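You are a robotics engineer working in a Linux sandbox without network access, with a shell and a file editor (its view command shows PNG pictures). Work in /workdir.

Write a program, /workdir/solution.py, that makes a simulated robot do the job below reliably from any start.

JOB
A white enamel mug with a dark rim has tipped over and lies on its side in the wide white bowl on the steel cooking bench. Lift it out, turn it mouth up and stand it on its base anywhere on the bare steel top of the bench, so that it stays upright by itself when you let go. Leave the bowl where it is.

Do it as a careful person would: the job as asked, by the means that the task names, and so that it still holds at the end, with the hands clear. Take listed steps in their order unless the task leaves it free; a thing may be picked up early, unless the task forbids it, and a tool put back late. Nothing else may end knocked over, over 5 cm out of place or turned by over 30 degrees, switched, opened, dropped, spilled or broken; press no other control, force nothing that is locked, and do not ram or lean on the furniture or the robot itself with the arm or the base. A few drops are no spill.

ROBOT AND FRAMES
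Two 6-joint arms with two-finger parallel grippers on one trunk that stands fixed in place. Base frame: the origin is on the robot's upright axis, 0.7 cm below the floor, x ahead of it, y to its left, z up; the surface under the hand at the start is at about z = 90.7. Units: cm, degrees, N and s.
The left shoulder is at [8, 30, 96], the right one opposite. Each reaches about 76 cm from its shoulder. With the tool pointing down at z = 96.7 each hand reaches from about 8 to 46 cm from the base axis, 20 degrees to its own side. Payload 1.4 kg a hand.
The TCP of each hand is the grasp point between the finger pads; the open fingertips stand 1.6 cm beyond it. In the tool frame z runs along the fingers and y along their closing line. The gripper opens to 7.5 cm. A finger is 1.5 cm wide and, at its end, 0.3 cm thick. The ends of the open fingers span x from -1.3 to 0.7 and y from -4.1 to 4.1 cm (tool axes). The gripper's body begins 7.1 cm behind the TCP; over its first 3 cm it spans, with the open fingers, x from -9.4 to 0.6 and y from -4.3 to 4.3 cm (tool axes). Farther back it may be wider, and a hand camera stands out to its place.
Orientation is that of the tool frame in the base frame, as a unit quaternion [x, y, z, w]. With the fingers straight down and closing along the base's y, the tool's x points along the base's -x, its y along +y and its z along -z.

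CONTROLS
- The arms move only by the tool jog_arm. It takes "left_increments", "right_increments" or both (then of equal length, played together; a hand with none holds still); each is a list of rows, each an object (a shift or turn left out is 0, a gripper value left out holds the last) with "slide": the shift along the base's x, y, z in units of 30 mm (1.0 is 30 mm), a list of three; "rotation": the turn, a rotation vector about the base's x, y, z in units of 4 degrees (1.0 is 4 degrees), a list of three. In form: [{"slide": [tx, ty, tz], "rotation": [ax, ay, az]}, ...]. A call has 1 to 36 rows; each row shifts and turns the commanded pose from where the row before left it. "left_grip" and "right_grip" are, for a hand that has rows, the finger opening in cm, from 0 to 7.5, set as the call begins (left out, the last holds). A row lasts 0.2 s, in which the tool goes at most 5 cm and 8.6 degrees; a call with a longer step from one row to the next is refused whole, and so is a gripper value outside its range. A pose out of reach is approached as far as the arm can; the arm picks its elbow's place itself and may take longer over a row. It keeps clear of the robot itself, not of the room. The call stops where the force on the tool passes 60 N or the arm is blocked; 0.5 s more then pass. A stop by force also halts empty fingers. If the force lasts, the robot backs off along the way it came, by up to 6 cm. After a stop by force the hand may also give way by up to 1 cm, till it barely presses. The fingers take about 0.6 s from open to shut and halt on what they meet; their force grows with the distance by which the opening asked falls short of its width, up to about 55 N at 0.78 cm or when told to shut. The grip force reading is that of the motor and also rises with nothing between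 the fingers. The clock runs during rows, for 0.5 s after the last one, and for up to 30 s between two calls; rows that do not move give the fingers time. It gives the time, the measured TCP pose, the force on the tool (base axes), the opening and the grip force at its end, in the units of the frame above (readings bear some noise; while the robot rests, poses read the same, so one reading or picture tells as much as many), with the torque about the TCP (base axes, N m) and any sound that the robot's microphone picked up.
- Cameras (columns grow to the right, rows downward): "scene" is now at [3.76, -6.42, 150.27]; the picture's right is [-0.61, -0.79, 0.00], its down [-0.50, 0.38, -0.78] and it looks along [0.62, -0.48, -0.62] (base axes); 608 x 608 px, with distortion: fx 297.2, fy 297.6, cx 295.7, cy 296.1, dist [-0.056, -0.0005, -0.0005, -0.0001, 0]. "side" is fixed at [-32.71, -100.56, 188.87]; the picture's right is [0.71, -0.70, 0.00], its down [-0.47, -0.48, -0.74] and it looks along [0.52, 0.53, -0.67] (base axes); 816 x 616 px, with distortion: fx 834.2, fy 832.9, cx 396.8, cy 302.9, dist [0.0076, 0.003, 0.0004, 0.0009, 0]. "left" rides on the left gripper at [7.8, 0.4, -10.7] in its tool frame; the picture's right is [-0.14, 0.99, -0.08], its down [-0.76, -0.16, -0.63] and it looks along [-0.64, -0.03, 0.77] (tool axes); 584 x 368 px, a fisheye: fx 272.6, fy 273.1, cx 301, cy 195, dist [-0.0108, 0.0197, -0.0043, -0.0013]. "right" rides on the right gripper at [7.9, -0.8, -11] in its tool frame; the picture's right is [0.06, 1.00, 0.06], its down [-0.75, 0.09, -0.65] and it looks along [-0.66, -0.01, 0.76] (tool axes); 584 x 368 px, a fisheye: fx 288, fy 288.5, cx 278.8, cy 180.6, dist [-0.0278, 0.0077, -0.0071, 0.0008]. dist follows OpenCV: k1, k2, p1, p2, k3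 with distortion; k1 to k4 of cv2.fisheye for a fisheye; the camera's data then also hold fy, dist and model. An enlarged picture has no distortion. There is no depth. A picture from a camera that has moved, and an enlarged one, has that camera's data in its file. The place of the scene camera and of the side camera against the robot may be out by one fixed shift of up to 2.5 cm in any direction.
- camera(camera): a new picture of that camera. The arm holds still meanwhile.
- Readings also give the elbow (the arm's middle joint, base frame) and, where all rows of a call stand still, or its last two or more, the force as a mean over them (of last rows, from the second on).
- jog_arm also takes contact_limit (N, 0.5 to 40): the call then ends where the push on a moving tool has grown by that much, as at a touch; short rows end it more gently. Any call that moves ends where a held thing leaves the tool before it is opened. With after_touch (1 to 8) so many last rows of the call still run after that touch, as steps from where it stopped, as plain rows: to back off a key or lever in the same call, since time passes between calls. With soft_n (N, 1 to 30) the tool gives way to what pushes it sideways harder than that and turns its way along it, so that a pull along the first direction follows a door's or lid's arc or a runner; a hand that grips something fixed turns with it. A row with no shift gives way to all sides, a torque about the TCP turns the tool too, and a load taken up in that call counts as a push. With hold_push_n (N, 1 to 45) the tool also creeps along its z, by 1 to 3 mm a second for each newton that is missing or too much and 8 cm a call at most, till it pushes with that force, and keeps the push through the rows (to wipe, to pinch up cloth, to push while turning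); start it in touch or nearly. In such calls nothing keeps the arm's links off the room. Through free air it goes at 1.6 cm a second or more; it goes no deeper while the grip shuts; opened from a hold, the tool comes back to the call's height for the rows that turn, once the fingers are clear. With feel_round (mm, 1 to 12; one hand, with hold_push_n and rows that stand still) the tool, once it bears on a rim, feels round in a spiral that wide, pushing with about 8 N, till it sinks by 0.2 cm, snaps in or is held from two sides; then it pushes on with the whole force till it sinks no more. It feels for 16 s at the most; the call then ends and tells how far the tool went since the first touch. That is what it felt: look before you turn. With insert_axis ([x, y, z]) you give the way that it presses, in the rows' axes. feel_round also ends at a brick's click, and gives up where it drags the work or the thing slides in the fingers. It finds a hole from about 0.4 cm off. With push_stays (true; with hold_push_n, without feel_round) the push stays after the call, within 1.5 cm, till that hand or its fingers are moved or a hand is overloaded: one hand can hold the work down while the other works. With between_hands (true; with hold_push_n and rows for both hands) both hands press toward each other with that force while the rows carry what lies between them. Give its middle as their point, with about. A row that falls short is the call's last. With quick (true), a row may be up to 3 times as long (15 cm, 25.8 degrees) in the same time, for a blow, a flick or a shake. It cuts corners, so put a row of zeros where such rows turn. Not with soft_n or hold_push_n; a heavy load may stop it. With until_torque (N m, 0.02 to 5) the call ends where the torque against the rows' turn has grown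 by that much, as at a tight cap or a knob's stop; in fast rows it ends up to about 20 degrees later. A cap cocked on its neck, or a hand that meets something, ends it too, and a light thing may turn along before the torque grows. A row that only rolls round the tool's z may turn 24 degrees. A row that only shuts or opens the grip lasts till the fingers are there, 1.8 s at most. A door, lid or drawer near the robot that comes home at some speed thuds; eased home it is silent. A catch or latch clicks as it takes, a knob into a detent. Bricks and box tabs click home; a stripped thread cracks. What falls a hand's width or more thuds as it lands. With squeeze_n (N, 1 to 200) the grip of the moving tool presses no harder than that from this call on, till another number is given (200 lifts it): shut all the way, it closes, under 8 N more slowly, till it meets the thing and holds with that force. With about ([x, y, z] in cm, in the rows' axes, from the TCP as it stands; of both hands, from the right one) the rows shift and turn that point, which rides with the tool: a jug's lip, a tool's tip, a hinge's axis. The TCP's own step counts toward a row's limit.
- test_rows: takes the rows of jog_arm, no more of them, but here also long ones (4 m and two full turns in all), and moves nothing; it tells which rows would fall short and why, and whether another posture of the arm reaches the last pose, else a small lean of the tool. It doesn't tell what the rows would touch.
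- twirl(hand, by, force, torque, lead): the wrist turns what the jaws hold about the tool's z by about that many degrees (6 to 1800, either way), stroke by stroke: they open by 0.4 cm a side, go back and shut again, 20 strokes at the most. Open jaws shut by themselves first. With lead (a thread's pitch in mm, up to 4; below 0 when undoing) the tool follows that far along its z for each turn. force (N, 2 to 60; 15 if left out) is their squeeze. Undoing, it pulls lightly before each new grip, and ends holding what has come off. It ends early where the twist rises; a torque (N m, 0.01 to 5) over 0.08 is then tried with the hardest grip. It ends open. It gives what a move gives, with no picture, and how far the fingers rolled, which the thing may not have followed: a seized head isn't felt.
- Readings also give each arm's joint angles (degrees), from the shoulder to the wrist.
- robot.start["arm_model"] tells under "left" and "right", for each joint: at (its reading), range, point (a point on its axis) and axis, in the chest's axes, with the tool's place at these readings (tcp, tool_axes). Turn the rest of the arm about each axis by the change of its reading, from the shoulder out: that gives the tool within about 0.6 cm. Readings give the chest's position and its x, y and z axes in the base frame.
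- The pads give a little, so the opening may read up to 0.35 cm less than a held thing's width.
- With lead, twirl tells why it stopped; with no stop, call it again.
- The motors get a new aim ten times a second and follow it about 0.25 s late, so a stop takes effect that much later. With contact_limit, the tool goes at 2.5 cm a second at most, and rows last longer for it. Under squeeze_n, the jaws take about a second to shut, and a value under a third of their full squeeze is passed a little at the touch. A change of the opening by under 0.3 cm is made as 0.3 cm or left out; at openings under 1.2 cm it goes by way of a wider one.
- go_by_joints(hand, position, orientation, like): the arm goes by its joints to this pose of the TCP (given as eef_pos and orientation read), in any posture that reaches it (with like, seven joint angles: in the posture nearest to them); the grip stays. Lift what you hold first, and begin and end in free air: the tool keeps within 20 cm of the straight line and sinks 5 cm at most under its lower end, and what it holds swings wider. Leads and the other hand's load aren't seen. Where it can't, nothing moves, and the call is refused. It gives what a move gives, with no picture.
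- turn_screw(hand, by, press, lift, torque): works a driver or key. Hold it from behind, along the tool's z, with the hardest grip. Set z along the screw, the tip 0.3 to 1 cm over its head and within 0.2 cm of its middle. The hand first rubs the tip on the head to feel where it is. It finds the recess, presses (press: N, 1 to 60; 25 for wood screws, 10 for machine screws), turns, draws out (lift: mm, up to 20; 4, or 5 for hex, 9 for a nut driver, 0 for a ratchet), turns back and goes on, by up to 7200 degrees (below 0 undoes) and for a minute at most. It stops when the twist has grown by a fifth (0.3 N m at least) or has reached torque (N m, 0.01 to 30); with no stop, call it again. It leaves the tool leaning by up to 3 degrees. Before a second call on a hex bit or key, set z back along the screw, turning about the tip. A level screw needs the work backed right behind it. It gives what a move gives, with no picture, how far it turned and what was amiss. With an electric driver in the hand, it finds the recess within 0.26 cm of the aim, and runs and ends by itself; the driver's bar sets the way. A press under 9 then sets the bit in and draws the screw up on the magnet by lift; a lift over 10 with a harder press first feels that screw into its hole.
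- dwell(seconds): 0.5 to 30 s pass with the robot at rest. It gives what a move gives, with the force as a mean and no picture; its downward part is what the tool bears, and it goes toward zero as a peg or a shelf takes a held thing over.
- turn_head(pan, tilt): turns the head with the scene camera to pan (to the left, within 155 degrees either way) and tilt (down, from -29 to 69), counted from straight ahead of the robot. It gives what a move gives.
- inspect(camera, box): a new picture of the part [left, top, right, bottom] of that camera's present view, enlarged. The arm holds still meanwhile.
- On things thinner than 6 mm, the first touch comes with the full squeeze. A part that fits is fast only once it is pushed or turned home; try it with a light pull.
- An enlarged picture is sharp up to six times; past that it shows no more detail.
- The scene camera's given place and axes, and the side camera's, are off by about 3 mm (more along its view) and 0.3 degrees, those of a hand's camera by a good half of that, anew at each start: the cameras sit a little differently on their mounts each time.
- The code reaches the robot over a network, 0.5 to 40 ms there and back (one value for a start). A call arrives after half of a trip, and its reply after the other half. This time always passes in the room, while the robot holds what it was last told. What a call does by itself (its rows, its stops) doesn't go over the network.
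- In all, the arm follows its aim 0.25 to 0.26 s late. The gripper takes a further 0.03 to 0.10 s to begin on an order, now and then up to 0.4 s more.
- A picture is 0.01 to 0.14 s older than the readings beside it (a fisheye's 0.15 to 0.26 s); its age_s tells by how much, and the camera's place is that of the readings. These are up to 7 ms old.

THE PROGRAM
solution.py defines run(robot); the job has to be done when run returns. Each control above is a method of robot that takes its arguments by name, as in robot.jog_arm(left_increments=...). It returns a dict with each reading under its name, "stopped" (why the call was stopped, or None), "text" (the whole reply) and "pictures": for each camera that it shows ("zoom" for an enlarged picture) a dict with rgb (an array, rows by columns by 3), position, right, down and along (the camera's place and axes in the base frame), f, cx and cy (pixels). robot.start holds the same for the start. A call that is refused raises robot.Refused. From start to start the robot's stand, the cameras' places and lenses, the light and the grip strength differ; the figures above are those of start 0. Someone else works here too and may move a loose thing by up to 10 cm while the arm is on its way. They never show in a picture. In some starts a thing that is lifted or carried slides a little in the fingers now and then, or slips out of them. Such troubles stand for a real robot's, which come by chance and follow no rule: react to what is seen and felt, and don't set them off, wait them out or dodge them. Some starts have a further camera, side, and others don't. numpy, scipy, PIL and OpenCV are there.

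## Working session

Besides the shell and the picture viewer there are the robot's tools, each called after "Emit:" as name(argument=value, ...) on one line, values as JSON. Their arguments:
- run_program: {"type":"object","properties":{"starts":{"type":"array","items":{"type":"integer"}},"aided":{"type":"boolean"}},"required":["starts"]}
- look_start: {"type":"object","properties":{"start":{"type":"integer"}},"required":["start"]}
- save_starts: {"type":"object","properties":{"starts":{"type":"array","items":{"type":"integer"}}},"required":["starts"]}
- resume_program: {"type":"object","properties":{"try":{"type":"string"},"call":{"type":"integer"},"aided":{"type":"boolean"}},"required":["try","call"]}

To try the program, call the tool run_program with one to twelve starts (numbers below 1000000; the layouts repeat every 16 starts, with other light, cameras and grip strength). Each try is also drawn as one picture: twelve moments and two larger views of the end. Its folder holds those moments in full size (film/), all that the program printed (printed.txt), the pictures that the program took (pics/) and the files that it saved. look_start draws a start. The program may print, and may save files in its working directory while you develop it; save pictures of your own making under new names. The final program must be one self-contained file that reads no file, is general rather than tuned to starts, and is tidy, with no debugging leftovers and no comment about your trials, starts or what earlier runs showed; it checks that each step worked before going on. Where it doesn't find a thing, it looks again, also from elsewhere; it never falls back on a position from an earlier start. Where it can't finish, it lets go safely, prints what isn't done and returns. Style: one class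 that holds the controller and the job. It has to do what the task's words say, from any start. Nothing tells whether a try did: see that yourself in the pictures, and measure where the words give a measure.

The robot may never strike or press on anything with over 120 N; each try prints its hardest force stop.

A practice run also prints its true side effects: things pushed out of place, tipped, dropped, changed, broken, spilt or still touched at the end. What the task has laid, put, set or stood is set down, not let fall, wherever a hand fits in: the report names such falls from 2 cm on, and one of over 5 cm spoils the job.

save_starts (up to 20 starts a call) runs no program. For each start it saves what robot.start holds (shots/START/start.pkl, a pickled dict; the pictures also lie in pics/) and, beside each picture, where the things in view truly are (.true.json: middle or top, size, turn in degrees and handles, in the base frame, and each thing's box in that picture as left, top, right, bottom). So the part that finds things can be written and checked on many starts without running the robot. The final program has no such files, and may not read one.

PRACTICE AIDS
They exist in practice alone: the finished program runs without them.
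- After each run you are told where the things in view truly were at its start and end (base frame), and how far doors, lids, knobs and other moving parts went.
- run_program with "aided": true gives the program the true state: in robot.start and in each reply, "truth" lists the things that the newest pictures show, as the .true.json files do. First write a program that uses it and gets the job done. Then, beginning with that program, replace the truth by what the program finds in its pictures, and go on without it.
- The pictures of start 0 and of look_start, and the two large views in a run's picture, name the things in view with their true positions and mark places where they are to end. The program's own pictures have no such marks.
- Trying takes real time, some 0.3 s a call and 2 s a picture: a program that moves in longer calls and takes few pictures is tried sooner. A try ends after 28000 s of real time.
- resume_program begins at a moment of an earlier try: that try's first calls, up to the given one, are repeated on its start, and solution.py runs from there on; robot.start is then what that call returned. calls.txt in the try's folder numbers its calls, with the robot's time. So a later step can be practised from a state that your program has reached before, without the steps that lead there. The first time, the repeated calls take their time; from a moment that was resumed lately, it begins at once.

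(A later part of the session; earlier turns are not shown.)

```bash
cd /workdir && sed -n 315,645p core.py
```

```text
        return basis.T @ cone.reshape(3, 3) @ basis

    @staticmethod
    def cone_circles(cone, ahead):
        """The two circles of radius 1 that a camera sees as this cone, their axes toward it."""
        values, vectors = np.linalg.eigh(-cone * np.sign(np.linalg.det(cone)))
        low, mid, high = values
        if not low < 0 < mid:
            return []
        side = np.sqrt((high - mid) / (high - low)) * vectors[:, 2]
        along = np.sqrt((mid - low) / (high - low)) * vectors[:, 0] * np.sign(vectors[:, 0] @ ahead)
        return [((s * low * side + high * along) / np.sqrt(-high * low), -s * side - along) for s in (1, -1)]

    def polish(self, picture, rays, mug, radius):
        """Fit the rim's circle to the rays that were found on it."""
        u, v = self.across(mug[1])

        def varied(x):
            return mug[0] + x[:3], self.unit(mug[1] + x[3] * u + x[4] * v)

        def misfit(x):
            ring = self.unit(self.circle(*varied(x), radius, 180) - picture["position"])
            sideways = self.unit(np.cross(ring, np.roll(ring, -1, 0) - np.roll(ring, 1, 0)))
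            return np.sum(rays * sideways[np.argmax(rays @ ring.T, 1)], 1) * picture["f"]

        return varied(least_squares(misfit, np.zeros(5), loss="soft_l1", f_scale=0.5, max_nfev=30).x)

    def find_rim(self, picture, near, within):
        """Both poses that fit the rim in a picture, each with the points of it that are seen."""
        pixels, normals, strength, line = self.blue_lines(picture)
        if len(pixels) < 40:
            return []
        eye, radius = picture["position"], self.radius or MUG_RADIUS
        rays = self.rays(picture, pixels)
        sideways = self.unit(self.rays(picture, pixels + normals) - rays)

        def on_cone(cone):
            slope = rays @ cone
            value = np.sum(slope * rays, 1)
            slope -= value[:, None] * rays
            steep = np.linalg.norm(slope, axis=1)
            return (np.abs(value) * picture["f"] < 3 * steep) & (np.abs(np.sum(slope * sideways, 1)) > 0.93 * steep)

        def seen_points(mug, on):
            ring = self.circle(*mug, radius, 36)
            return ring[np.unique(np.argmax(rays[on] @ self.unit(ring - eye).T, 1))]

        random, best, best_score = np.random.default_rng(0), None, 0
        for seed in random.choice(len(rays), 250, p=strength**2 / np.sum(strength**2)):
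            close = np.linalg.norm(pixels - pixels[seed], axis=1) < random.choice([0, 60, 120, 200])
            pool = np.flatnonzero(close | (line == line[seed]))
            cone = self.fit_cone(rays[random.choice(pool, 6, False, strength[pool] / strength[pool].sum())])
            on = on_cone(cone)
            for _ in range(3):
                if on.sum() >= 30:
                    cone = self.fit_cone(rays[on])
                    on = on_cone(cone)
            if on.sum() < 40:
                continue
            mugs = [(eye + middle * radius, axis) for middle, axis in self.cone_circles(cone, rays[seed])]
            if not mugs or np.linalg.norm(mugs[0][0] - near) > within:
                continue
            count = len(seen_points(mugs[0], on))
            if count >= 13 and count * strength[on].sum() > best_score:
                best, best_score = (mugs, on), count * strength[on].sum()
        if best is None:
            return []
        mugs = [self.polish(picture, rays[best[1]], mug, radius) for mug in best[0]]
        return [(mug, seen_points(mug, best[1])) for mug in mugs]

    def track(self, picture, expected, within, turned, least=15):
        """The mug, if the picture shows enough of its rim close to the expected pose."""
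        found = [(middle, axis * np.sign(axis @ expected[1]))
                 for (middle, axis), seen in self.find_rim(picture, expected[0], within) if len(seen) >= least]
        mug = max(found, key=lambda m: m[1] @ expected[1], default=None)
        return mug if mug and self.angle(mug[1], expected[1]) < turned else None

    def sight_mug(self, near):
        """The mug's pose without a guess at its axis: the one on which two head positions agree."""
        views = []
        for aside in (-30, 30, 0, -45, 45):
            self.face(self.bearing(near) + aside, 42)
            view = self.find_rim(self.zoom(near, 13), near, 14)
            pairs = [(a, b) for earlier in views for a in earlier for b in view]
            views.append(view)
            if not pairs:
                continue
            pair = max(pairs, key=lambda p: abs(p[0][0][1] @ p[1][0][1]))
            if abs(pair[0][0][1] @ pair[1][0][1]) > np.cos(np.radians(7)):
                (middle, axis), seen = max(pair, key=lambda sight: len(sight[1]))
                line = middle - self.scene["position"]
                far_side = (seen - middle) @ self.unit(line - axis * (line @ axis)) > 2
                return middle, axis if far_side.sum() >= 2 else -axis
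        return None

    # ------------------------------------------------------------------ finding the bowl and the bench

    def find_rings(self, picture, middle, half, cell, radii, count=1):
        """The best level, bright rings at the height of middle: (centre, radius, share seen)."""
        steps = np.arange(-half, half, cell)
        grid = middle + np.stack([*np.meshgrid(steps, steps), np.zeros((len(steps),) * 2)], -1)
        light, inside = self.sample(picture, self.log_colours(picture, 0.7).mean(2), grid)
        if not inside.any():
            return []
        gy, gx = np.gradient(light)
        edges = (gx + 1j * gy)**2
        bright = ndimage.maximum_filter(light, 5) > np.median(light[inside]) - 0.1
        edges *= (inside & bright) / (np.abs(edges) + 0.012**2)
        scores = []
        for radius in radii:
            k = np.arange(-int(radius / cell) - 3, int(radius / cell) + 4)
            spokes = k[None] + 1j * k[:, None]
            ring = np.exp(-0.5 * ((np.abs(spokes) - radius / cell) / 0.6)**2)
            scores.append(fftconvolve(edges, ring / ring.sum() * np.exp(-2j * np.angle(spokes)), "same").real)
        score, size, rings = np.max(scores, 0), np.argmax(scores, 0), []
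        for _ in range(count):
            k = np.unravel_index(score.argmax(), score.shape)
            rings.append((grid[k], radii[size[k]], score[k]))
            score[np.linalg.norm(grid - grid[k], axis=-1) < 8] = 0
        return rings

    def bowl_candidates(self):
        ahead = self.unit(self.scene["along"] * [1, 1, 0]) * 65
        middle = ahead + UP * (self.bench_z + BOWL_RADIUS * BOWL_PROFILE[-1, 1])
        rings = self.find_rings(self.scene, middle, 55, 0.4, BOWL_RADIUS * np.arange(0.85, 1.16, 0.03), 4)
        return sorted((c for c, _, share in rings if share > 0.45), key=lambda c: np.linalg.norm(c - middle))

    def measure(self, mug):
        """Fix the scale from the mug and the bowl round it: sizes, places and the bench's height."""
        eye = self.scene["position"]
        per_radius = (mug[0] - eye) / MUG_RADIUS
        body = per_radius - mug[1] * MUG_HEIGHT / 2
        lowest = body[2] - abs(mug[1][2]) * MUG_HEIGHT / 2 - np.hypot(*mug[1][:2])
        radius = (BENCH_HEIGHT + 0.7 - eye[2]) / lowest
        guess = np.r_[(eye + body * radius)[:2], BENCH_HEIGHT + BOWL_RADIUS * BOWL_PROFILE[-1, 1]]
        rings = self.find_rings(self.zoom(guess, 24), guess, 24, 0.2, BOWL_RADIUS * np.arange(0.85, 1.15, 0.006))
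        if not rings or rings[0][2] < 0.45:
            return False
        top, size, _ = rings[0]
        bowl_per_radius = (top - eye) / size
        ratio = body[:2] @ bowl_per_radius[:2] / (bowl_per_radius[:2] @ bowl_per_radius[:2])
        if np.linalg.norm((top - guess)[:2]) < 3:
            radius = 0.35 * radius + 0.65 * BOWL_RADIUS / ratio
            size = radius * ratio
        self.radius = radius
        self.mug = eye + per_radius * radius, mug[1]
        self.bowl = eye + (bowl_per_radius - UP * BOWL_PROFILE[-1, 1]) * size, size
        self.bench_z = self.bowl[0][2]
        return True

    def track_bowl(self, picture):
        """Follow the bowl if it has been shifted; gives the shift."""
        foot, size = self.bowl
        top = foot + UP * size * BOWL_PROFILE[-1, 1]
        rings = self.find_rings(picture, top, 26, 0.25, [size])
        moved = rings[0][0] - top if rings and rings[0][2] > 0.33 else np.zeros(3)
        self.bowl = foot + moved, size
        return moved

    def find_edge(self, picture):
        """The bench's front edge is the first long straight line in front of the bowl."""
        foot = self.bowl[0]
        light = self.log_colours(picture, 0.3).mean(2)
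        along, inward = np.arange(-36, 36.1, 0.5), np.arange(-32, -2, 0.125)

        def lines(heading):
            way = self.turn(UP * heading)[:, 0]
            grid = foot + along[:, None] * np.cross(way, UP) + inward[:, None, None] * way
            values, inside = self.sample(picture, light, grid)
            slope = np.gradient(values, axis=0)
            slope = np.clip(slope - ndimage.median_filter(slope, (15, 1)), -0.08, 0.08) * inside
            sharp = ndimage.maximum_filter1d(np.abs(ndimage.uniform_filter1d(slope, 21, 1)), 3, 0)
            return np.median(sharp, 1), way

        heading = self.bearing(foot)
        for steps in (np.arange(-55, 55, 1.0), np.arange(-1.4, 1.5, 0.2)):
            heading = max(heading + steps, key=lambda h: np.sum(lines(h)[0]**2))
        strength, way = lines(heading)
        strong = np.flatnonzero(strength > max(0.02, 0.35 * strength.max()))
        if len(strong):
            self.edge = foot + way * (inward[strong[-1]] + 0.3), way
        return len(strong) > 0

    def on_bench(self, along, inward):
        origin, way = self.edge
        return origin + np.multiply.outer(along, np.cross(way, UP)) + np.multiply.outer(inward, way)

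    def inward(self, points):
        return (points - self.edge[0]) @ self.edge[1]

    def look_up(self, chart, points):
        along = (points - self.edge[0]) @ np.cross(self.edge[1], UP)
        rows = np.clip(np.rint((self.inward(points) - MAP_INWARD[0]) / CELL), 0, len(MAP_INWARD) - 1)
        columns = np.clip(np.rint((along - MAP_ALONG[0]) / CELL), 0, len(MAP_ALONG) - 1)
        return chart[rows.astype(int), columns.astype(int)]

    def hidden_by(self, points, centres, radii):
        """Which points lie in line with any of these spheres, seen from the scene camera."""
        eye = self.scene["position"]
        lines, hidden = self.unit(points - eye), np.zeros(points.shape[:-1], bool)
        for centre, radius in zip(centres - eye, radii):
            hidden |= lines @ centre > np.sqrt(max(centre @ centre - radius**2, 0))
        return hidden

    def map_bench(self, picture):
        """Chart the bare steel: smooth, grey and reached from the front edge without crossing a line."""
        along, inward = np.meshgrid(MAP_ALONG, MAP_INWARD)
        grid = self.on_bench(along, inward)
        colours, inside = self.sample(picture, self.log_colours(picture, 0.9), grid)
        light = colours.mean(2)
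        tint = cv2.GaussianBlur(colours - light[..., None], (0, 0), 1.5)
        grey = np.median(tint[inside & (inward > 1) & (inward < 8)], 0)
        marked = (np.hypot(*np.gradient(light)) > 0.05) | (np.linalg.norm(tint - grey, axis=-1) > 0.12)
        marked &= inward > 1.5
        _, labels, stats, _ = cv2.connectedComponentsWithStats(marked.astype(np.uint8))
        marked &= stats[labels, cv2.CC_STAT_AREA] >= 25

        foot, size = self.bowl
        known = np.array([foot + UP * size * 0.8, self.body_middle(self.mug)])
        mirrored = known - 2 * np.outer(known[:, 2] - self.bench_z, UP)
        explained = self.hidden_by(grid, np.r_[known, mirrored], [size + 1.2, 2 * self.radius] * 2)
        unseen = ~inside
        for hand in HANDS:
            position, rotation = self.pose(hand)
            centres, radii = self.spheres(hand, position[None], rotation[None], self.gap(hand))
            unseen |= self.hidden_by(grid, centres[0], radii + 3)
        things = np.maximum.accumulate(marked & ~explained & ~unseen, 0) | (~inside & (inward > 15))
        self.clutter = (ndimage.distance_transform_edt(~things) - ndimage.distance_transform_edt(things)) * CELL
        self.steel = ndimage.distance_transform_edt(~things & ~(unseen & (inward > 6))) * CELL

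    def look_at_bench(self):
        return self.zoom(self.edge[0] + self.edge[1] * 13 if self.edge else self.bowl[0], 48)

    def search_places(self):
        """Where to look for the mug: where it was, in anything like a bowl, then all over the bench."""
        if self.mug:
            self.face(self.bearing(self.mug[0]))
            yield np.r_[self.mug[0][:2], self.bench_z + 6], 16
        first = self.bearing(self.bowl[0]) if self.bowl else self.robot.start["head pan, tilt"][0]
        for pan in first + np.array([0, 50, -50] + ([] if self.bowl else [100, -100])):
            self.face(pan)
            for place in self.bowl_candidates():
                yield place, 14
        for pan in first + np.array([0, 20, -20, 40, -40]):
            self.face(pan)
            for distance in (58, 88):
                yield self.turn(UP * pan)[:, 0] * distance + UP * (self.bench_z + 5), 19

    def survey(self):
        """With the arms out of the way, find the mug, the bowl and the free steel."""
        for hand in HANDS:
            self.fold(hand)
        for place, half in self.search_places():
            rims = self.find_rim(self.zoom(place, half), place, 1.6 * half)
            mug = self.sight_mug(rims[0][0][0]) if rims else None
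            if mug is None:
                continue
            self.face(self.bearing(mug[0]))
            mug = self.track(self.zoom(mug[0], 13), mug, 8, 15, 13) or mug
            if self.radius:
                self.mug = mug
            elif not self.measure(mug):
                continue
            picture = self.look_at_bench()
            self.track_bowl(picture)
            if self.edge or self.find_edge(picture):
                self.map_bench(picture)
                return True
        return False

    # ------------------------------------------------------------------ planning

    def to_bowl(self, points):
        """Distance of points from the bowl's shell."""
        foot, size = self.bowl
        d = points - foot
        flat = np.stack([np.hypot(d[..., 0], d[..., 1]), d[..., 2]], -1)
        nearest = np.inf
        for a, b in zip(BOWL_PROFILE * size, BOWL_PROFILE[1:] * size):
            t = np.clip((flat - a) @ (b - a) / ((b - a) @ (b - a)), 0, 1)
            nearest = np.minimum(nearest, np.linalg.norm(flat - a - t[..., None] * (b - a), axis=-1))
        return nearest - 0.15

    def to_clutter(self, points):
        """Distance of points from the other things, which may be taller the deeper in they are."""
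        beside, height = self.look_up(self.clutter, points), points[..., 2] - self.bench_z
        return np.minimum(np.maximum(beside, height - 9), np.maximum(beside + 7, height - 25))

    def leeway(self, hand, poses, gap):
        """For each pose of the empty hand: room to the arm's limits, and clearance from the room."""
        position, rotation = (np.array(part) for part in zip(*poses))
        centres, radii = self.spheres(hand, position, rotation, gap)
        centres = centres - self.bias
        bench = np.maximum(centres[..., 2] - self.bench_z, -self.inward(centres))
        clear = np.min([bench, self.to_bowl(centres), self.to_clutter(centres)], 0) - radii
        return self.inverse(hand, position, rotation)[1], clear.min(1)

    @staticmethod
    def shortfall(value, wanted):
        return np.maximum(wanted - value, 0)**2

    def pinch(self, mug, grasp):
        """The hand's pose on the rim, its way in, and the mug once it has swung into the grip.

        A grasp is: where round the rim from the top, which finger is outside, the fingers'
        lean along the rim, and their dive toward the outside of the wall.
        """
        (middle, axis), (around, side, lean, dive) = mug, grasp
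        top = UP if axis[2] < 0.93 else self.edge[1]
        outward = self.turn(axis * around) @ self.unit(top - axis * (axis @ top))
        on_rim = middle + outward * (self.radius - 0.3)
        tip = self.turn(np.cross(axis, outward) * dive)
        deeper, y = tip @ -axis, side * tip @ outward
        z = self.turn(-y * lean) @ deeper
        rotation = np.c_[np.cross(y, z), y, z]
        position = on_rim + rotation @ [0.4, 0, 1.0] + tip @ outward * np.sin(np.radians(dive)) - deeper * dive / 100
        way_in = self.unit(z + deeper - axis)
        return (position, rotation), way_in, (on_rim + tip @ (middle - on_rim), -deeper)

    def in_grip(self, grasp):
        """Where a grasp leaves the mug in the hand's frame."""
        _, side, lean, _ = grasp
        return np.array([-0.4, -side * (self.radius - 0.4), -1.0]), self.turn([0, lean, 0]) @ -UP

    @staticmethod
    def open_gap(grasp):
        return 3.0 + grasp[3] / 35

    def viewpoint(self, pose):
        """Where the hand's camera has the whole rim in view ahead of a pinch."""
        return pose[0] - 9.5 * pose[1][:, 2] + 2 * UP, pose[1]
```

View /workdir/start0/pics/000_scene.png

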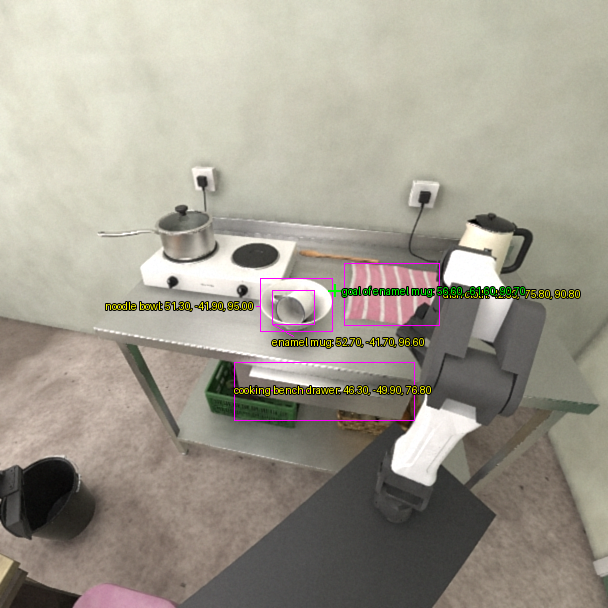

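```bash
cd /workdir && sed -n 280,316p core.py; cat core.py dev.py > solution.py
```

```text
    def blue_lines(self, picture):
        """Pixels on thin, dark blue lines: places, normals, strengths and the line each is on."""
        colours = self.log_colours(picture, 0.8, 12)
        light = colours[..., :2].mean(2)
        best = np.zeros(light.shape, np.float32)
        found = np.zeros((5, *light.shape), np.float32)
        for width in (1.5, 2.3, 3.5):
            slopes = []
            for channel in (colours[..., 2] - light, -light):
                gy, gx = np.gradient(cv2.GaussianBlur(channel, (0, 0), width))
                xy, xx = np.gradient(gx)
                slopes.append(np.array([gx, gy, xx, xy, np.gradient(gy, axis=0)]) * width**2)
            gx, gy, xx, xy, yy = slopes[0] + 0.15 * slopes[1]
            normal = np.arctan2(-2 * xy, yy - xx) / 2
            nx, ny = np.cos(normal), np.sin(normal)
            blue, dark = [-(s[2] * nx * nx + 2 * s[3] * nx * ny + s[4] * ny * ny) for s in slopes]
            strength = blue + 0.15 * dark
            offset = (gx * nx + gy * ny) / np.maximum(strength, 1e-6)
            found = np.where(strength > best, [nx, ny, offset, blue, dark], found)
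            best = np.maximum(best, strength)
        nx, ny, offset, blue, dark = found
        on = (np.abs(offset) < 0.7) & (blue > 0.02) & (dark > 0.03)
        _, labels, stats, _ = cv2.connectedComponentsWithStats(on.astype(np.uint8))
        on &= stats[labels, cv2.CC_STAT_AREA] >= 14
        normals = np.c_[nx[on], ny[on]]
        return np.argwhere(on)[:, ::-1] + offset[on, None] * normals, normals, blue[on], labels[on]

    def fit_cone(self, rays):
        middle = self.unit(rays.mean(0))
        basis = np.array([*self.across(middle), middle])
        basis[:2] /= np.std(rays @ basis[:2].T) + 1e-9
        e = rays @ basis.T
        terms = np.c_[e * e, 2 * e[:, [0, 0, 1]] * e[:, [1, 2, 2]]]
        cone = np.linalg.eigh(terms.T @ terms)[1][[0, 3, 4, 3, 1, 5, 4, 5, 2], 0]
        return basis.T @ cone.reshape(3, 3) @ basis
```

Emit:
run_program(starts=[0,1], aided=true)

```text
start 0: the program ran to its end; ended at 94 s after 85 calls; force stops 0; side effects: none; picture: runs/006_start0/film.png
truly, at the start (base frame, cm): enamel mug middle [52.7, -41.7, 96.6], turned 21.0 degrees; cooking bench top top [56.6, -61.6, 90.7], turned -139.0 degrees; dish cloth middle [42.3, -75.8, 90.8], its own corners [[44.0, -53.7, 90.8], [21.1, -73.4, 90.9], [40.6, -96.8, 90.8], [63.4, -77.0, 90.8]], 100% lying open; cooking bench drawer middle [46.3, -49.9, 76.8], slid to 0.0 (shut 0.0, open 49.5); noodle bowl middle [51.3, -41.9, 95.0], turned -64.0 degrees; moringa sprig middle [48.0, 68.1, 94.0], turned -48.0 degrees; moringa sprig middle [46.4, 71.7, 94.5], turned -48.0 degrees; arm of the folding stand middle [37.1, 72.2, 82.1], turned to 108.6 degrees (shut 0.0, open 130.0); grey folding stand middle [32.2, 71.3, 77.7], turned -80.0 degrees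; kettle switch middle [20.8, -97.7, 94.5], turned to 0.0 degrees (shut 0.0, open 14.0)
truly, at the end (base frame, cm): enamel mug middle [33.4, -53.9, 94.6], turned -36.0 degrees; cooking bench top top [56.6, -61.6, 90.7], turned -139.0 degrees; noodle bowl middle [51.3, -41.9, 95.0], turned -64.0 degrees; right hot plate heat dial middle [68.2, -34.7, 95.1], turned to 210.0 degrees (shut 210.0, open 0.0)
truly, parts that move: cooking bench drawer slides from 0 (shut) to 495 (open) mm: 0 at the start, 0 to 0 on the way, 0 at the end; arm of the folding stand turns from 0 (shut) to 130 (open) degrees: 108.6 at the start, 108.6 to 108.6 on the way, 108.6 at the end; kettle switch turns from 0 (shut) to 14 (open) degrees: 0 at the start, 0 to 0 on the way, 0 at the end; right hot plate heat dial turns from 210 (shut) to 0 (open) degrees: 210 at the start, 210 to 210 on the way, 210 at the end; left hot plate heat dial turns from 210 (shut) to 0 (open) degrees: 210 at the start, 210 to 210 on the way, 210 at the end; kettle lid turns from 0 (shut) to 82 (open) degrees: -0 at the start, -0 to -0 on the way, -0 at the end
The mug stands upright on the bare steel.

start 1: the program ran to its end; ended at 98 s after 89 calls; force stops 0; side effects: none; picture: runs/006_start1/film.png
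truly, at the start (base frame, cm): enamel mug middle [64.7, 18.4, 95.6], turned 110.0 degrees; cooking bench top top [83.4, 10.2, 90.0], turned -89.0 degrees; noodle bowl middle [65.0, 17.0, 94.3], turned 20.0 degrees; right hot plate heat dial middle [70.5, 36.5, 94.4], turned to 210.0 degrees (shut 210.0, open 0.0); cooking bench drawer middle [67.8, 10.0, 76.1], slid to 0.0 (shut 0.0, open 49.5); left hot plate heat dial middle [70.2, 59.5, 94.4], turned to 210.0 degrees (shut 210.0, open 0.0)
truly, at the end (base frame, cm): enamel mug middle [59.7, 42.3, 93.9], turned -136.0 degrees; cooking bench top top [83.4, 10.2, 90.0], turned -89.0 degrees; noodle bowl middle [64.8, 17.0, 94.3], turned 20.0 degrees; right hot plate heat dial middle [70.5, 36.5, 94.4], turned to 210.0 degrees (shut 210.0, open 0.0)
truly, parts that move: right hot plate heat dial turns from 210 (shut) to 0 (open) degrees: 210 at the start, 210 to 210 on the way, 210 at the end; cooking bench drawer slides from 0 (shut) to 495 (open) mm: 0 at the start, 0 to 0 on the way, 0 at the end; left hot plate heat dial turns from 210 (shut) to 0 (open) degrees: 210 at the start, 210 to 210 on the way, 210 at the end
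The mug stands upright on the bare steel.
```

```bash
cd /workdir && cut -c1-220 runs/006_start1/out.txt
```

```text
1 t3 move True at [36.28 30.03 99.70] err [-0.02 -0.07 -0.60] q [ 0 17 81 82  0  0] gap 7.50 gf 0 F [3.4, 0.2, -0.3]
2 t7 move True at [29.16 19.28 104.56] err [0.04 0.06 0.14] q [-24 -75 167  -5   1   0] gap 7.50 gf 0 F [1.8, 1.4, 4.2]
2 t7 fold None 
3 t9 move True at [36.13 -30.27 99.61] err [0.00 -0.06 -0.69] q [ 0 17 81 82  0  0] gap 7.50 gf 0 F [2.2, 0.2, -3.0]
4 t14 move True at [29.09 -19.27 104.65] err [-0.03 -0.05 0.23] q [ 25 -75 167  -5   1   0] gap 7.50 gf 0 F [1.0, -0.5, 2.7]
4 t14 fold None 
16 t22 sight_mug ([64.77 17.65 94.78],[-0.89 -0.34 0.30]) 
20 t24 track ([64.79 17.62 94.77],[-0.89 -0.35 0.30]) 
21 t24 measure True 
22 t24 track_bowl [0.00 0.00 0.00] 
22 t24 find_edge True 
22 t24 survey True mug ([62.08 16.94 97.23],[-0.89 -0.35 0.30]) r 4.11 bowl ([65.38 18.16 90.54],9.46) edge ([52.43 17.95 90.54],[1.00 0.02 0.00]) cpu 3.2
22 t24 plan_grasp (left,(-15,1,44,18))  cpu 1.1
23 t32 move True at [57.40 20.07 107.99] err [-0.12 0.14 0.06] q [-12  12  89  25  13  84] gap 7.50 gf 0 F [-0.7, 1.1, -1.5]
24 t32 track ([61.90 16.46 99.38],[-0.91 -0.35 0.21]) 
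25 t35 move True at [59.77 15.17 105.16] err [-0.24 0.20 0.51] q [-18  18  91  13   6  83] gap 3.50 gf 0 F [-3.1, 1.6, -0.6]
26 t35 track ([61.75 15.58 98.92],[-0.91 -0.35 0.23]) 
27 t36 move True at [59.85 14.35 104.18] err [-0.25 0.26 0.38] q [-19  19  91  12   6  83] gap 3.50 gf 0 F [-4.3, 2.0, -0.8]
28 t36 track ([61.65 15.51 98.86],[-0.91 -0.35 0.23]) 
29 t39 move True at [63.71 14.43 102.30] err [-0.27 -0.13 0.51] q [-17  28  83  11   7  83] gap 3.50 gf 0 F [-4.4, 1.1, -0.7]
30 t39 track ([61.56 15.79 98.56],[-0.91 -0.35 0.23]) 
31 t41 move True at [63.83 15.02 102.19] err [-0.06 -0.20 0.83] q [-16  28  83  12   8  83] gap 3.50 gf 0 F [-1.8, -0.3, 0.7]
32 t41 track ([61.60 15.84 98.60],[-0.91 -0.35 0.23]) 
33 t42 move True at [63.63 15.16 101.45] err [-0.08 -0.18 0.36] q [-16  28  84  11   8  83] gap 3.50 gf 0 F [2.0, -1.1, 0.8]
34 t42 track ([61.46 16.06 98.73],[-0.91 -0.35 0.23]) 
35 t43 move True at [63.58 15.30 101.11] err [-0.02 -0.24 -0.58] q [-16  28  85  11   8  84] gap 3.50 gf 0 F [5.1, -2.1, 0.7]
36 t43 track ([61.38 16.19 98.82],[-0.91 -0.35 0.22]) 
36 t43 reach_rim ([61.38 16.19 98.82],[-0.91 -0.35 0.22]) 
37 t46 move True at [64.07 15.17 102.09] err [0.47 -0.37 0.40] q [-16  28  85   8   8  84] gap 0.81 gf 11 F [-3.6, 0.3, -1.3]
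38 t48 move True at [63.77 16.21 104.06] err [-0.48 -0.05 -0.85] q [-15  28  78  19   9  84] gap 0.80 gf 10 F [-6.1, 0.8, -3.6]
39 t49 move True at [63.77 16.21 104.05] err [-0.48 -0.05 -0.86] q [-15  28  78  19   9  84] gap 0.80 gf 11 F [-6.0, 0.4, -2.6]
40 t49 track ([60.59 16.77 101.78],[-0.81 -0.35 0.47]) 
40 t49 check_hold True held ([-0.13 -3.73 -1.29],[-0.66 -0.07 -0.75]) bias [-0.70 -0.75 1.59]
40 t49 grip_mug True 
41 t52 move True at [63.92 16.27 112.65] err [-0.33 0.01 -0.77] q [-15  32  53  40   9  84] gap 0.80 gf 10 F [-12.2, 2.6, -8.4]
42 t52 track ([60.84 16.81 110.53],[-0.81 -0.34 0.47]) 
42 t52 check_hold True held ([-0.13 -3.55 -1.29],[-0.66 -0.08 -0.75]) bias [-0.70 -0.75 1.59]
42 t52 lift True 
43 t60 move True at [58.05 46.55 102.19] err [-0.36 -0.20 -0.35] q [ 17  37  53  50  -3 -10] gap 0.75 gf 8 F [-6.1, -2.9, -4.6]
44 t60 track ([59.14 42.94 103.37],[-0.02 -0.01 1.00]) 
44 t60 check_hold True held ([-0.10 -3.78 -1.15],[-0.63 -0.07 -0.77]) bias [-0.70 -0.75 1.59]
44 t60 carry [60.01 44.08 90.54] 
48 t62 track ([59.82 44.00 102.65],[0.06 0.04 1.00]) 
49 t64 move True at [58.47 46.74 101.03] err [-0.20 -0.14 -1.57] q [ 17  34  61  42  -4 -10] gap 0.75 gf 8 F [7.6, 2.6, 1.4]
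50 t64 track ([59.39 43.13 102.19],[-0.06 -0.04 1.00]) 
50 t64 check_hold True held ([-0.04 -3.70 -1.24],[-0.63 -0.07 -0.77]) bias [-0.69 -1.05 0.72]
54 t66 track ([60.33 44.40 101.19],[0.03 0.02 1.00]) 
54 t66 level True 
55 t67 move True at [58.39 46.62 100.48] err [-0.28 -0.26 -1.62] q [ 17  34  63  41  -4 -10] gap 0.75 gf 7 F [6.5, 2.3, 0.3]
56 t68 move True at [58.42 46.72 100.11] err [-0.25 -0.16 -1.49] q [17 34 64 39 -4 -9] gap 0.75 gf 7 F [10.7, 3.2, 2.6]
57 t69 move True at [58.36 46.71 99.51] err [-0.31 -0.17 -1.59] q [ 17  34  65  38  -4 -10] gap 0.75 gf 8 F [7.7, 3.0, 0.5]
58 t69 move True at [58.28 46.81 98.86] err [-0.39 -0.07 -1.74] q [ 17  34  67  37  -4 -10] gap 0.75 gf 8 F [-0.3, -0.5, -2.1]
59 t70 move True at [58.23 46.76 98.35] err [-0.44 -0.12 -1.75] q [17 33 69 35 -4 -9] gap 0.75 gf 8 F [6.6, 1.6, 1.0]
60 t71 move True at [58.33 46.83 98.14] err [-0.34 -0.05 -1.46] q [17 33 69 34 -4 -9] gap 0.75 gf 7 F [1.7, 0.2, -1.2]
61 t72 move True at [58.48 46.79 97.88] err [-0.19 -0.09 -1.22] q [17 33 70 33 -4 -9] gap 0.75 gf 8 F [6.9, 1.8, 1.1]
62 t72 move True at [58.81 46.93 97.85] err [0.14 0.05 -0.75] q [17 33 71 31 -4 -9] gap 0.75 gf 7 F [11.4, 3.6, 3.0]
63 t73 move True at [58.87 46.90 97.78] err [0.20 0.02 -0.32] q [17 33 72 30 -4 -9] gap 0.75 gf 7 F [8.7, 2.3, 2.5]
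64 t74 move True at [59.02 47.02 97.84] err [0.35 0.14 0.24] q [ 17  32  73  28  -4 -10] gap 0.74 gf 8 F [9.8, 3.1, 4.1]
65 t75 move True at [59.18 47.02 97.85] err [0.51 0.14 0.75] q [17 32 73 28 -4 -9] gap 0.74 gf 8 F [7.3, 2.9, 5.2]
66 t75 move True at [59.36 47.17 97.87] err [0.69 0.29 1.27] q [17 32 75 26 -4 -9] gap 0.74 gf 8 F [9.5, 2.3, 5.0]
67 t76 move True at [59.50 47.09 97.86] err [0.83 0.21 1.76] q [ 17  32  76  24  -4 -10] gap 0.74 gf 7 F [4.7, 0.9, 6.0]
68 t78 move True at [59.18 47.00 97.84] err [0.51 0.12 0.78] q [ 17  32  75  26  -4 -10] gap 0.74 gf 7 F [-4.2, -1.2, -1.1]
69 t78 track ([60.11 43.42 98.96],[-0.12 -0.06 0.99]) 
69 t78 check_hold True held ([-0.10 -3.68 -1.15],[-0.64 -0.07 -0.77]) bias [-0.94 -1.27 0.99]
69 t78 lower True 
70 t79 move True at [58.84 46.91 97.59] err [0.17 0.03 0.53] q [ 17  32  75  27  -4 -10] gap 3.25 gf 0 F [-3.2, -1.2, -1.0]
71 t82 move True at [54.33 45.22 104.23] err [0.15 0.26 -0.64] q [ 17  22  73  40  -4 -10] gap 3.25 gf 0 F [5.0, 1.7, 0.5]
71 t82 let_go None 
71 t82 stand_mug True 
72 t87 move True at [28.84 19.32 104.69] err [-0.28 0.10 0.27] q [-26 -76 167  -3  -1   0] gap 3.25 gf 0 F [1.6, 4.0, 3.0]
72 t87 fold None 
72 t87 fold None 
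84 t94 sight_mug ([60.97 44.32 98.13],[-0.00 -0.01 1.00]) 
88 t97 track ([60.89 44.49 98.12],[-0.00 -0.00 1.00]) 
89 t97 track_bowl [-0.25 0.25 0.00] 
89 t97 survey True mug ([60.89 44.49 98.12],[-0.00 -0.00 1.00]) r 4.11 bowl ([65.13 18.41 90.54],9.46) edge ([52.43 17.95 90.54],[1.00 0.02 0.00]) cpu 1.5
89 t97 stands_on_steel True 
```

View /workdir/runs/006_start1/film.png

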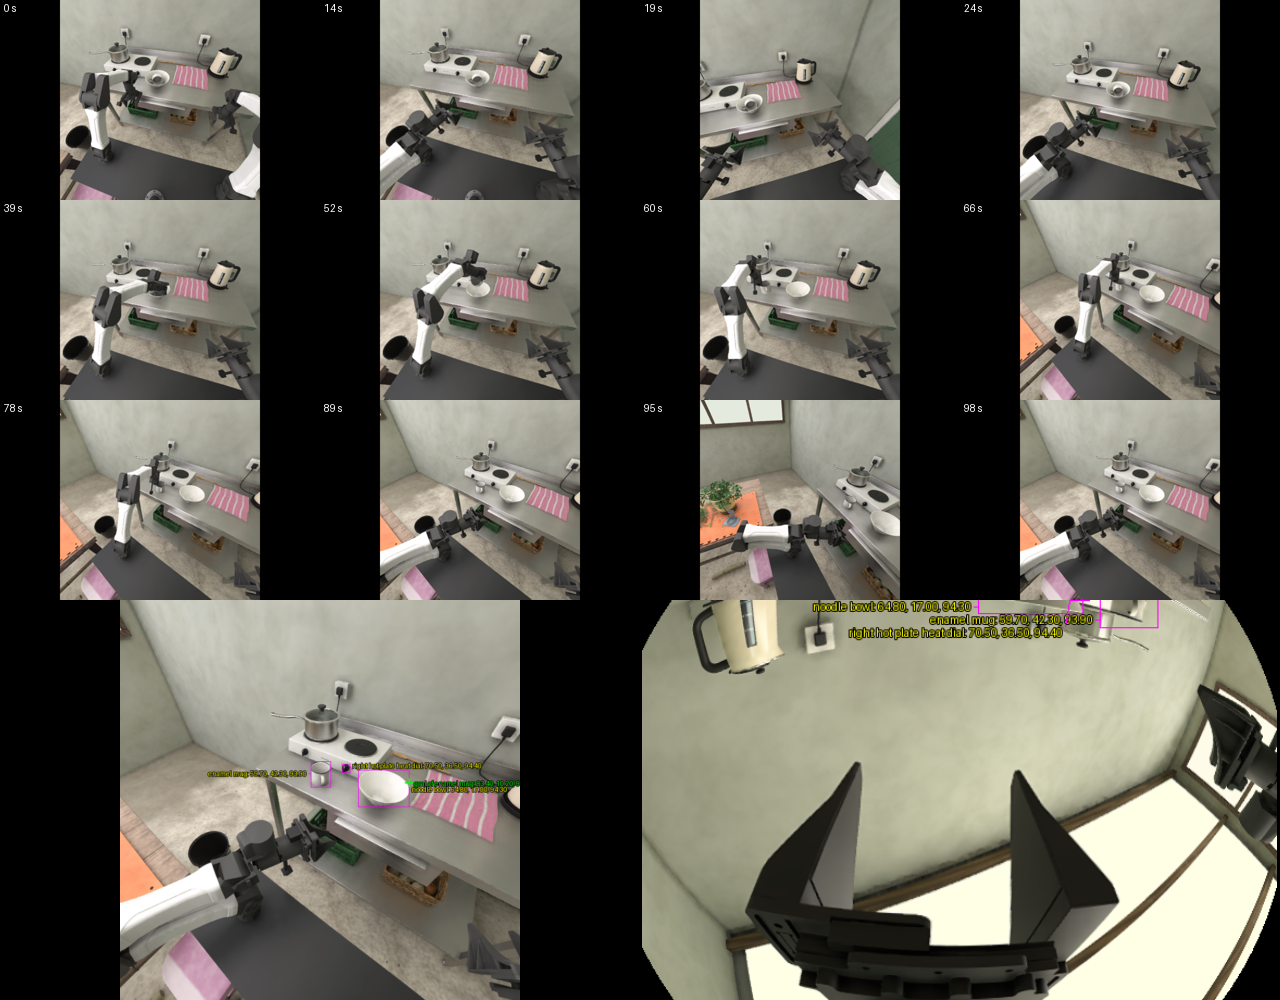

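```bash
cd /workdir && python3 -c "
import pickle
L=pickle.load(open('runs/006_start1/log.pkl','rb'))
for i in (37,38,39):
    n,k,o=L[i];print(i,n,{a:(b if 'incr' not in a else len(b)) for a,b in k.items()});print(o['text'][:900])
"; grep -n "gf\|plan_grasp\|check_hold" runs/006_start0/out.txt | cut -c1-200 | sed -n 5,45p; ls runs; cat runs/006_start1/calls.txt | sed -n 36,42p | cut -c1-300
```

```text
37 jog_arm {'left_increments': 1, 'squeeze_n': 8, 'left_grip': 0.0}
time_s: 45.5
left_eef_pos: [64.07, 15.17, 102.09]
left_orientation: [0.69, 0.531, 0.224, 0.438]
left_wrist_force: [-3.6, 0.3, -1.3]
left_mean force: [3.6, -1.26, 0.14]
left_ft_torque: [0.03, -0.08, -0.08]
left_finger_gap: 0.81
left_gripper_force: 11.1
left_joint angles: [16.3, 27.9, 0.0, 85.2, 8.3, 82.3, -84.3]
left_elbow: [19.8, 26.01, 119.29]
right_eef_pos: [29.06, -19.28, 104.66]
right_orientation: [-0.149, 0.675, 0.155, 0.706]
right_wrist_force: [0.3, 0.3, 1.9]
right_mean force: [0.52, 0.33, 2.06]
right_ft_torque: [-0.05, 0.04, -0.03]
right_finger_gap: 7.5
right_gripper_force: 0.0
right_joint angles: [25.4, -74.9, 0.0, 167.0, -4.8, 90.6, -0.1]
right_elbow: [-15.19, -40.1, 102.89]
left joints allow a turn about the tool's z of: [30.0, -200.0]
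chest position: [-0.01, -0.01, 96.01]
chest axes: [[1.0, 0.0, 0.0], [0.0, 1.0, 0.0], [0.0, 0.0, 1.0]]
head pan, tilt: [15.2, 45.0]
38 jog_arm {'left_increments': 10}
time_s: 48.0
left_eef_pos: [63.77, 16.21, 104.06]
left_orientation: [0.697, 0.544, 0.208, 0.418]
left_wrist_force: [-6.1, 0.8, -3.6]
left_ft_torque: [0.01, -0.09, 0.02]
left_finger_gap: 0.8
left_gripper_force: 10.0
left_joint angles: [15.2, 27.7, 0.0, 78.3, 18.8, 81.5, -84.3]
left_elbow: [19.79, 26.21, 119.4]
right_eef_pos: [29.05, -19.27, 104.66]
right_orientation: [-0.149, 0.675, 0.155, 0.706]
right_wrist_force: [0.4, -0.1, 2.6]
right_ft_torque: [-0.04, 0.07, 0.02]
right_finger_gap: 7.5
right_gripper_force: 0.1
right_joint angles: [25.4, -74.9, 0.0, 167.0, -4.8, 90.6, -0.1]
right_elbow: [-15.19, -40.1, 102.89]
left joints allow a turn about the tool's z of: [30.0, -200.0]
chest position: [-0.01, -0.01, 96.01]
chest axes: [[1.0, 0.0, 0.0], [0.0, 1.0, 0.0], [0.0, 0.0, 1.0]]
head pan, tilt: [15.2, 45.0]
39 jog_arm {'left_increments': 1, 'squeeze_n': 200, 'left_grip': 0.0}
time_s: 48.7
left_eef_pos: [63.77, 16.21, 104.05]
left_orientation: [0.697, 0.544, 0.208, 0.418]
left_wrist_force: [-6.0, 0.4, -2.6]
left_mean force: [-5.41, 1.1, -3.24]
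left_ft_torque: [-0.03, -0.07, 0.02]
left_finger_gap: 0.8
left_gripper_force: 10.8
left_joint angles: [15.2, 27.7, 0.0, 78.3, 18.8, 81.5, -84.3]
left_elbow: [19.79, 26.21, 119.4]
right_eef_pos: [29.05, -19.27, 104.66]
right_orientation: [-0.149, 0.675, 0.155, 0.706]
right_wrist_force: [0.3, -0.4, 1.3]
right_mean force: [0.53, -0.06, 1.97]
right_ft_torque: [-0.04, 0.06, -0.01]
right_finger_gap: 7.5
right_gripper_force: 0.1
right_joint angles: [25.4, -74.9, 0.0, 167.0, -4.8, 90.6, -0.1]
right_elbow: [-15.19, -40.1, 102.89]
left joints allow a turn about the tool's z of: [30.0, -200.0]
chest position: [-0.01, -0.01, 96.01]
chest axes: [[1.0, 0.0, 0.0], [0.0, 1.0, 0.0], [0.0, 0.0, 1.0]]
head pan, tilt: [15.2, 45.0]
13:22 t26 plan_grasp (right,(15,-1,30,18))  cpu 0.7
14:23 t32 move True at [46.69 -37.95 109.03] err [-0.04 -0.03 -0.09] q [  5   0  98  36  30 -59] gap 7.51 gf 0 F [-5.2, 0.0, -5.1]
16:25 t35 move True at [50.01 -37.52 103.22] err [-0.00 -0.05 0.44] q [  6   9 103  23  33 -57] gap 3.51 gf 0 F [2.4, -1.2, 3.9]
18:27 t36 move True at [50.15 -37.02 102.56] err [0.07 -0.07 0.20] q [  7  10 103  23  33 -56] gap 3.51 gf 0 F [-1.7, -1.5, 1.1]
20:29 t39 move True at [51.80 -40.14 100.38] err [-0.16 0.10 0.30] q [  2  14 103  18  30 -59] gap 3.51 gf 0 F [-2.1, 0.3, -0.1]
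22:31 t40 move True at [52.01 -40.31 100.44] err [-0.08 0.23 0.16] q [  1  14 103  18  29 -60] gap 3.51 gf 0 F [0.4, 0.9, 0.6]
25:33 t42 move True at [52.23 -40.55 100.75] err [0.14 -0.01 0.47] q [  1  14 103  16  30 -61] gap 0.70 gf 41 F [1.0, -1.1, 1.4]
26:34 t45 move True at [52.15 -41.45 102.31] err [-0.29 0.32 -0.92] q [  0  14  98  23  28 -61] gap 0.70 gf 41 F [-3.5, 1.0, -3.5]
27:35 t46 move True at [52.15 -41.45 102.32] err [-0.29 0.32 -0.91] q [  0  14  98  23  27 -61] gap 0.70 gf 42 F [-4.0, 0.6, -2.9]
29:36 t46 check_hold True held ([-0.49 3.60 -0.39],[-0.61 0.08 -0.79]) bias [-0.99 1.74 -0.75]
31:37 t48 move True at [52.20 -41.58 111.56] err [-0.24 0.19 -0.71] q [ -1  15  76  44  27 -62] gap 0.70 gf 42 F [-4.4, 0.0, -5.1]
33:38 t48 check_hold True held ([-0.57 3.52 -0.31],[-0.60 0.08 -0.79]) bias [-0.99 1.74 -0.75]
35:39 t56 move True at [31.61 -57.52 101.02] err [-0.04 -0.18 -0.48] q [-55   8  92  56 -28 -39] gap 0.70 gf 41 F [3.5, -4.4, 1.5]
37:40 t56 check_hold True held ([-0.90 3.92 0.07],[-0.59 0.08 -0.81]) bias [-0.99 1.74 -0.75]
40:45 t60 move True at [32.03 -56.27 100.97] err [-0.08 -0.13 -0.58] q [-53   7  93  57 -26 -37] gap 0.70 gf 42 F [1.9, -5.7, 0.2]
42:46 t60 check_hold True held ([-0.90 3.92 0.07],[-0.59 0.08 -0.81]) bias [0.05 3.09 -1.13]
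45:51 t63 move True at [31.97 -56.21 100.52] err [-0.14 -0.07 -0.53] q [-53   7  94  56 -26 -37] gap 0.70 gf 42 F [2.4, -4.0, 0.8]
46:52 t64 move True at [31.89 -56.11 99.95] err [-0.22 0.03 -0.60] q [-53   7  95  55 -26 -37] gap 0.70 gf 42 F [2.3, -4.3, 0.7]
47:53 t65 move True at [31.90 -56.18 99.50] err [-0.21 -0.04 -0.55] q [-53   7  96  54 -26 -37] gap 0.70 gf 42 F [1.1, -3.3, -0.7]
48:54 t66 move True at [31.87 -56.13 99.01] err [-0.24 0.01 -0.54] q [-53   7  97  53 -26 -37] gap 0.70 gf 42 F [1.3, -3.2, 0.4]
49:55 t66 move True at [31.84 -56.11 98.59] err [-0.27 0.03 -0.46] q [-53   7  98  52 -26 -37] gap 0.70 gf 42 F [0.9, -3.9, 0.7]
50:56 t67 move True at [31.82 -56.11 98.04] err [-0.29 0.03 -0.51] q [-53   7 100  50 -26 -37] gap 0.70 gf 42 F [0.9, -2.7, -0.4]
51:57 t68 move True at [31.81 -56.08 97.56] err [-0.30 0.06 -0.49] q [-53   7 101  49 -26 -37] gap 0.70 gf 42 F [2.6, -4.2, 0.1]
52:58 t68 move True at [31.80 -56.15 97.18] err [-0.31 -0.01 -0.37] q [-53   7 102  48 -26 -37] gap 0.70 gf 42 F [0.4, -2.8, -0.2]
53:59 t69 move True at [31.89 -56.20 96.90] err [-0.22 -0.06 -0.15] q [-53   7 102  47 -26 -37] gap 0.70 gf 42 F [0.8, -3.6, 2.4]
54:60 t70 move True at [31.93 -56.21 96.88] err [-0.18 -0.07 0.33] q [-53   7 103  46 -26 -37] gap 0.70 gf 42 F [1.0, -5.3, 4.7]
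55:61 t71 move True at [31.91 -56.19 96.86] err [-0.20 -0.05 0.81] q [-53   6 104  46 -26 -37] gap 0.70 gf 42 F [0.9, -4.4, 8.2]
56:62 t71 move True at [31.86 -56.22 96.80] err [-0.25 -0.08 1.25] q [-53   6 104  45 -26 -37] gap 0.70 gf 41 F [-1.0, -4.0, 9.3]
57:63 t72 move True at [31.84 -56.21 96.79] err [-0.27 -0.07 1.74] q [-53   5 105  44 -26 -37] gap 0.70 gf 41 F [-0.4, -3.3, 10.7]
58:64 t74 move True at [31.84 -56.20 96.83] err [-0.27 -0.06 0.84] q [-53   5 105  44 -26 -37] gap 0.70 gf 41 F [-3.6, 4.0, 1.3]
60:65 t74 check_hold True held ([-0.69 3.94 -0.17],[-0.61 0.07 -0.79]) bias [0.20 3.14 -1.20]
62:66 t75 move True at [31.86 -56.21 96.27] err [-0.25 -0.07 0.28] q [-53   6 105  44 -26 -37] gap 3.19 gf 0 F [-0.9, 0.9, 1.1]
63:67 t78 move True at [28.56 -55.94 104.08] err [0.06 0.01 -0.48] q [-58   3  90  65 -28 -42] gap 3.19 gf 0 F [-0.1, 1.2, -3.0]
67:68 t83 move True at [29.04 -19.21 104.58] err [-0.08 0.01 0.16] q [ 26 -75 168  -6   1   0] gap 3.19 gf 0 F [-2.5, -0.8, 3.8]
002_start0
002_start3
003_start0
003_start3
005_start1
005_start10
005_start12
005_start2
005_start20
005_start39
005_start5
005_start9
006_start0
006_start1
36 42.9 s camera
37 45.5 s jog_arm
38 48.0 s jog_arm
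39 48.7 s jog_arm
40 48.7 s camera
41 51.7 s jog_arm
42 51.7 s camera
```

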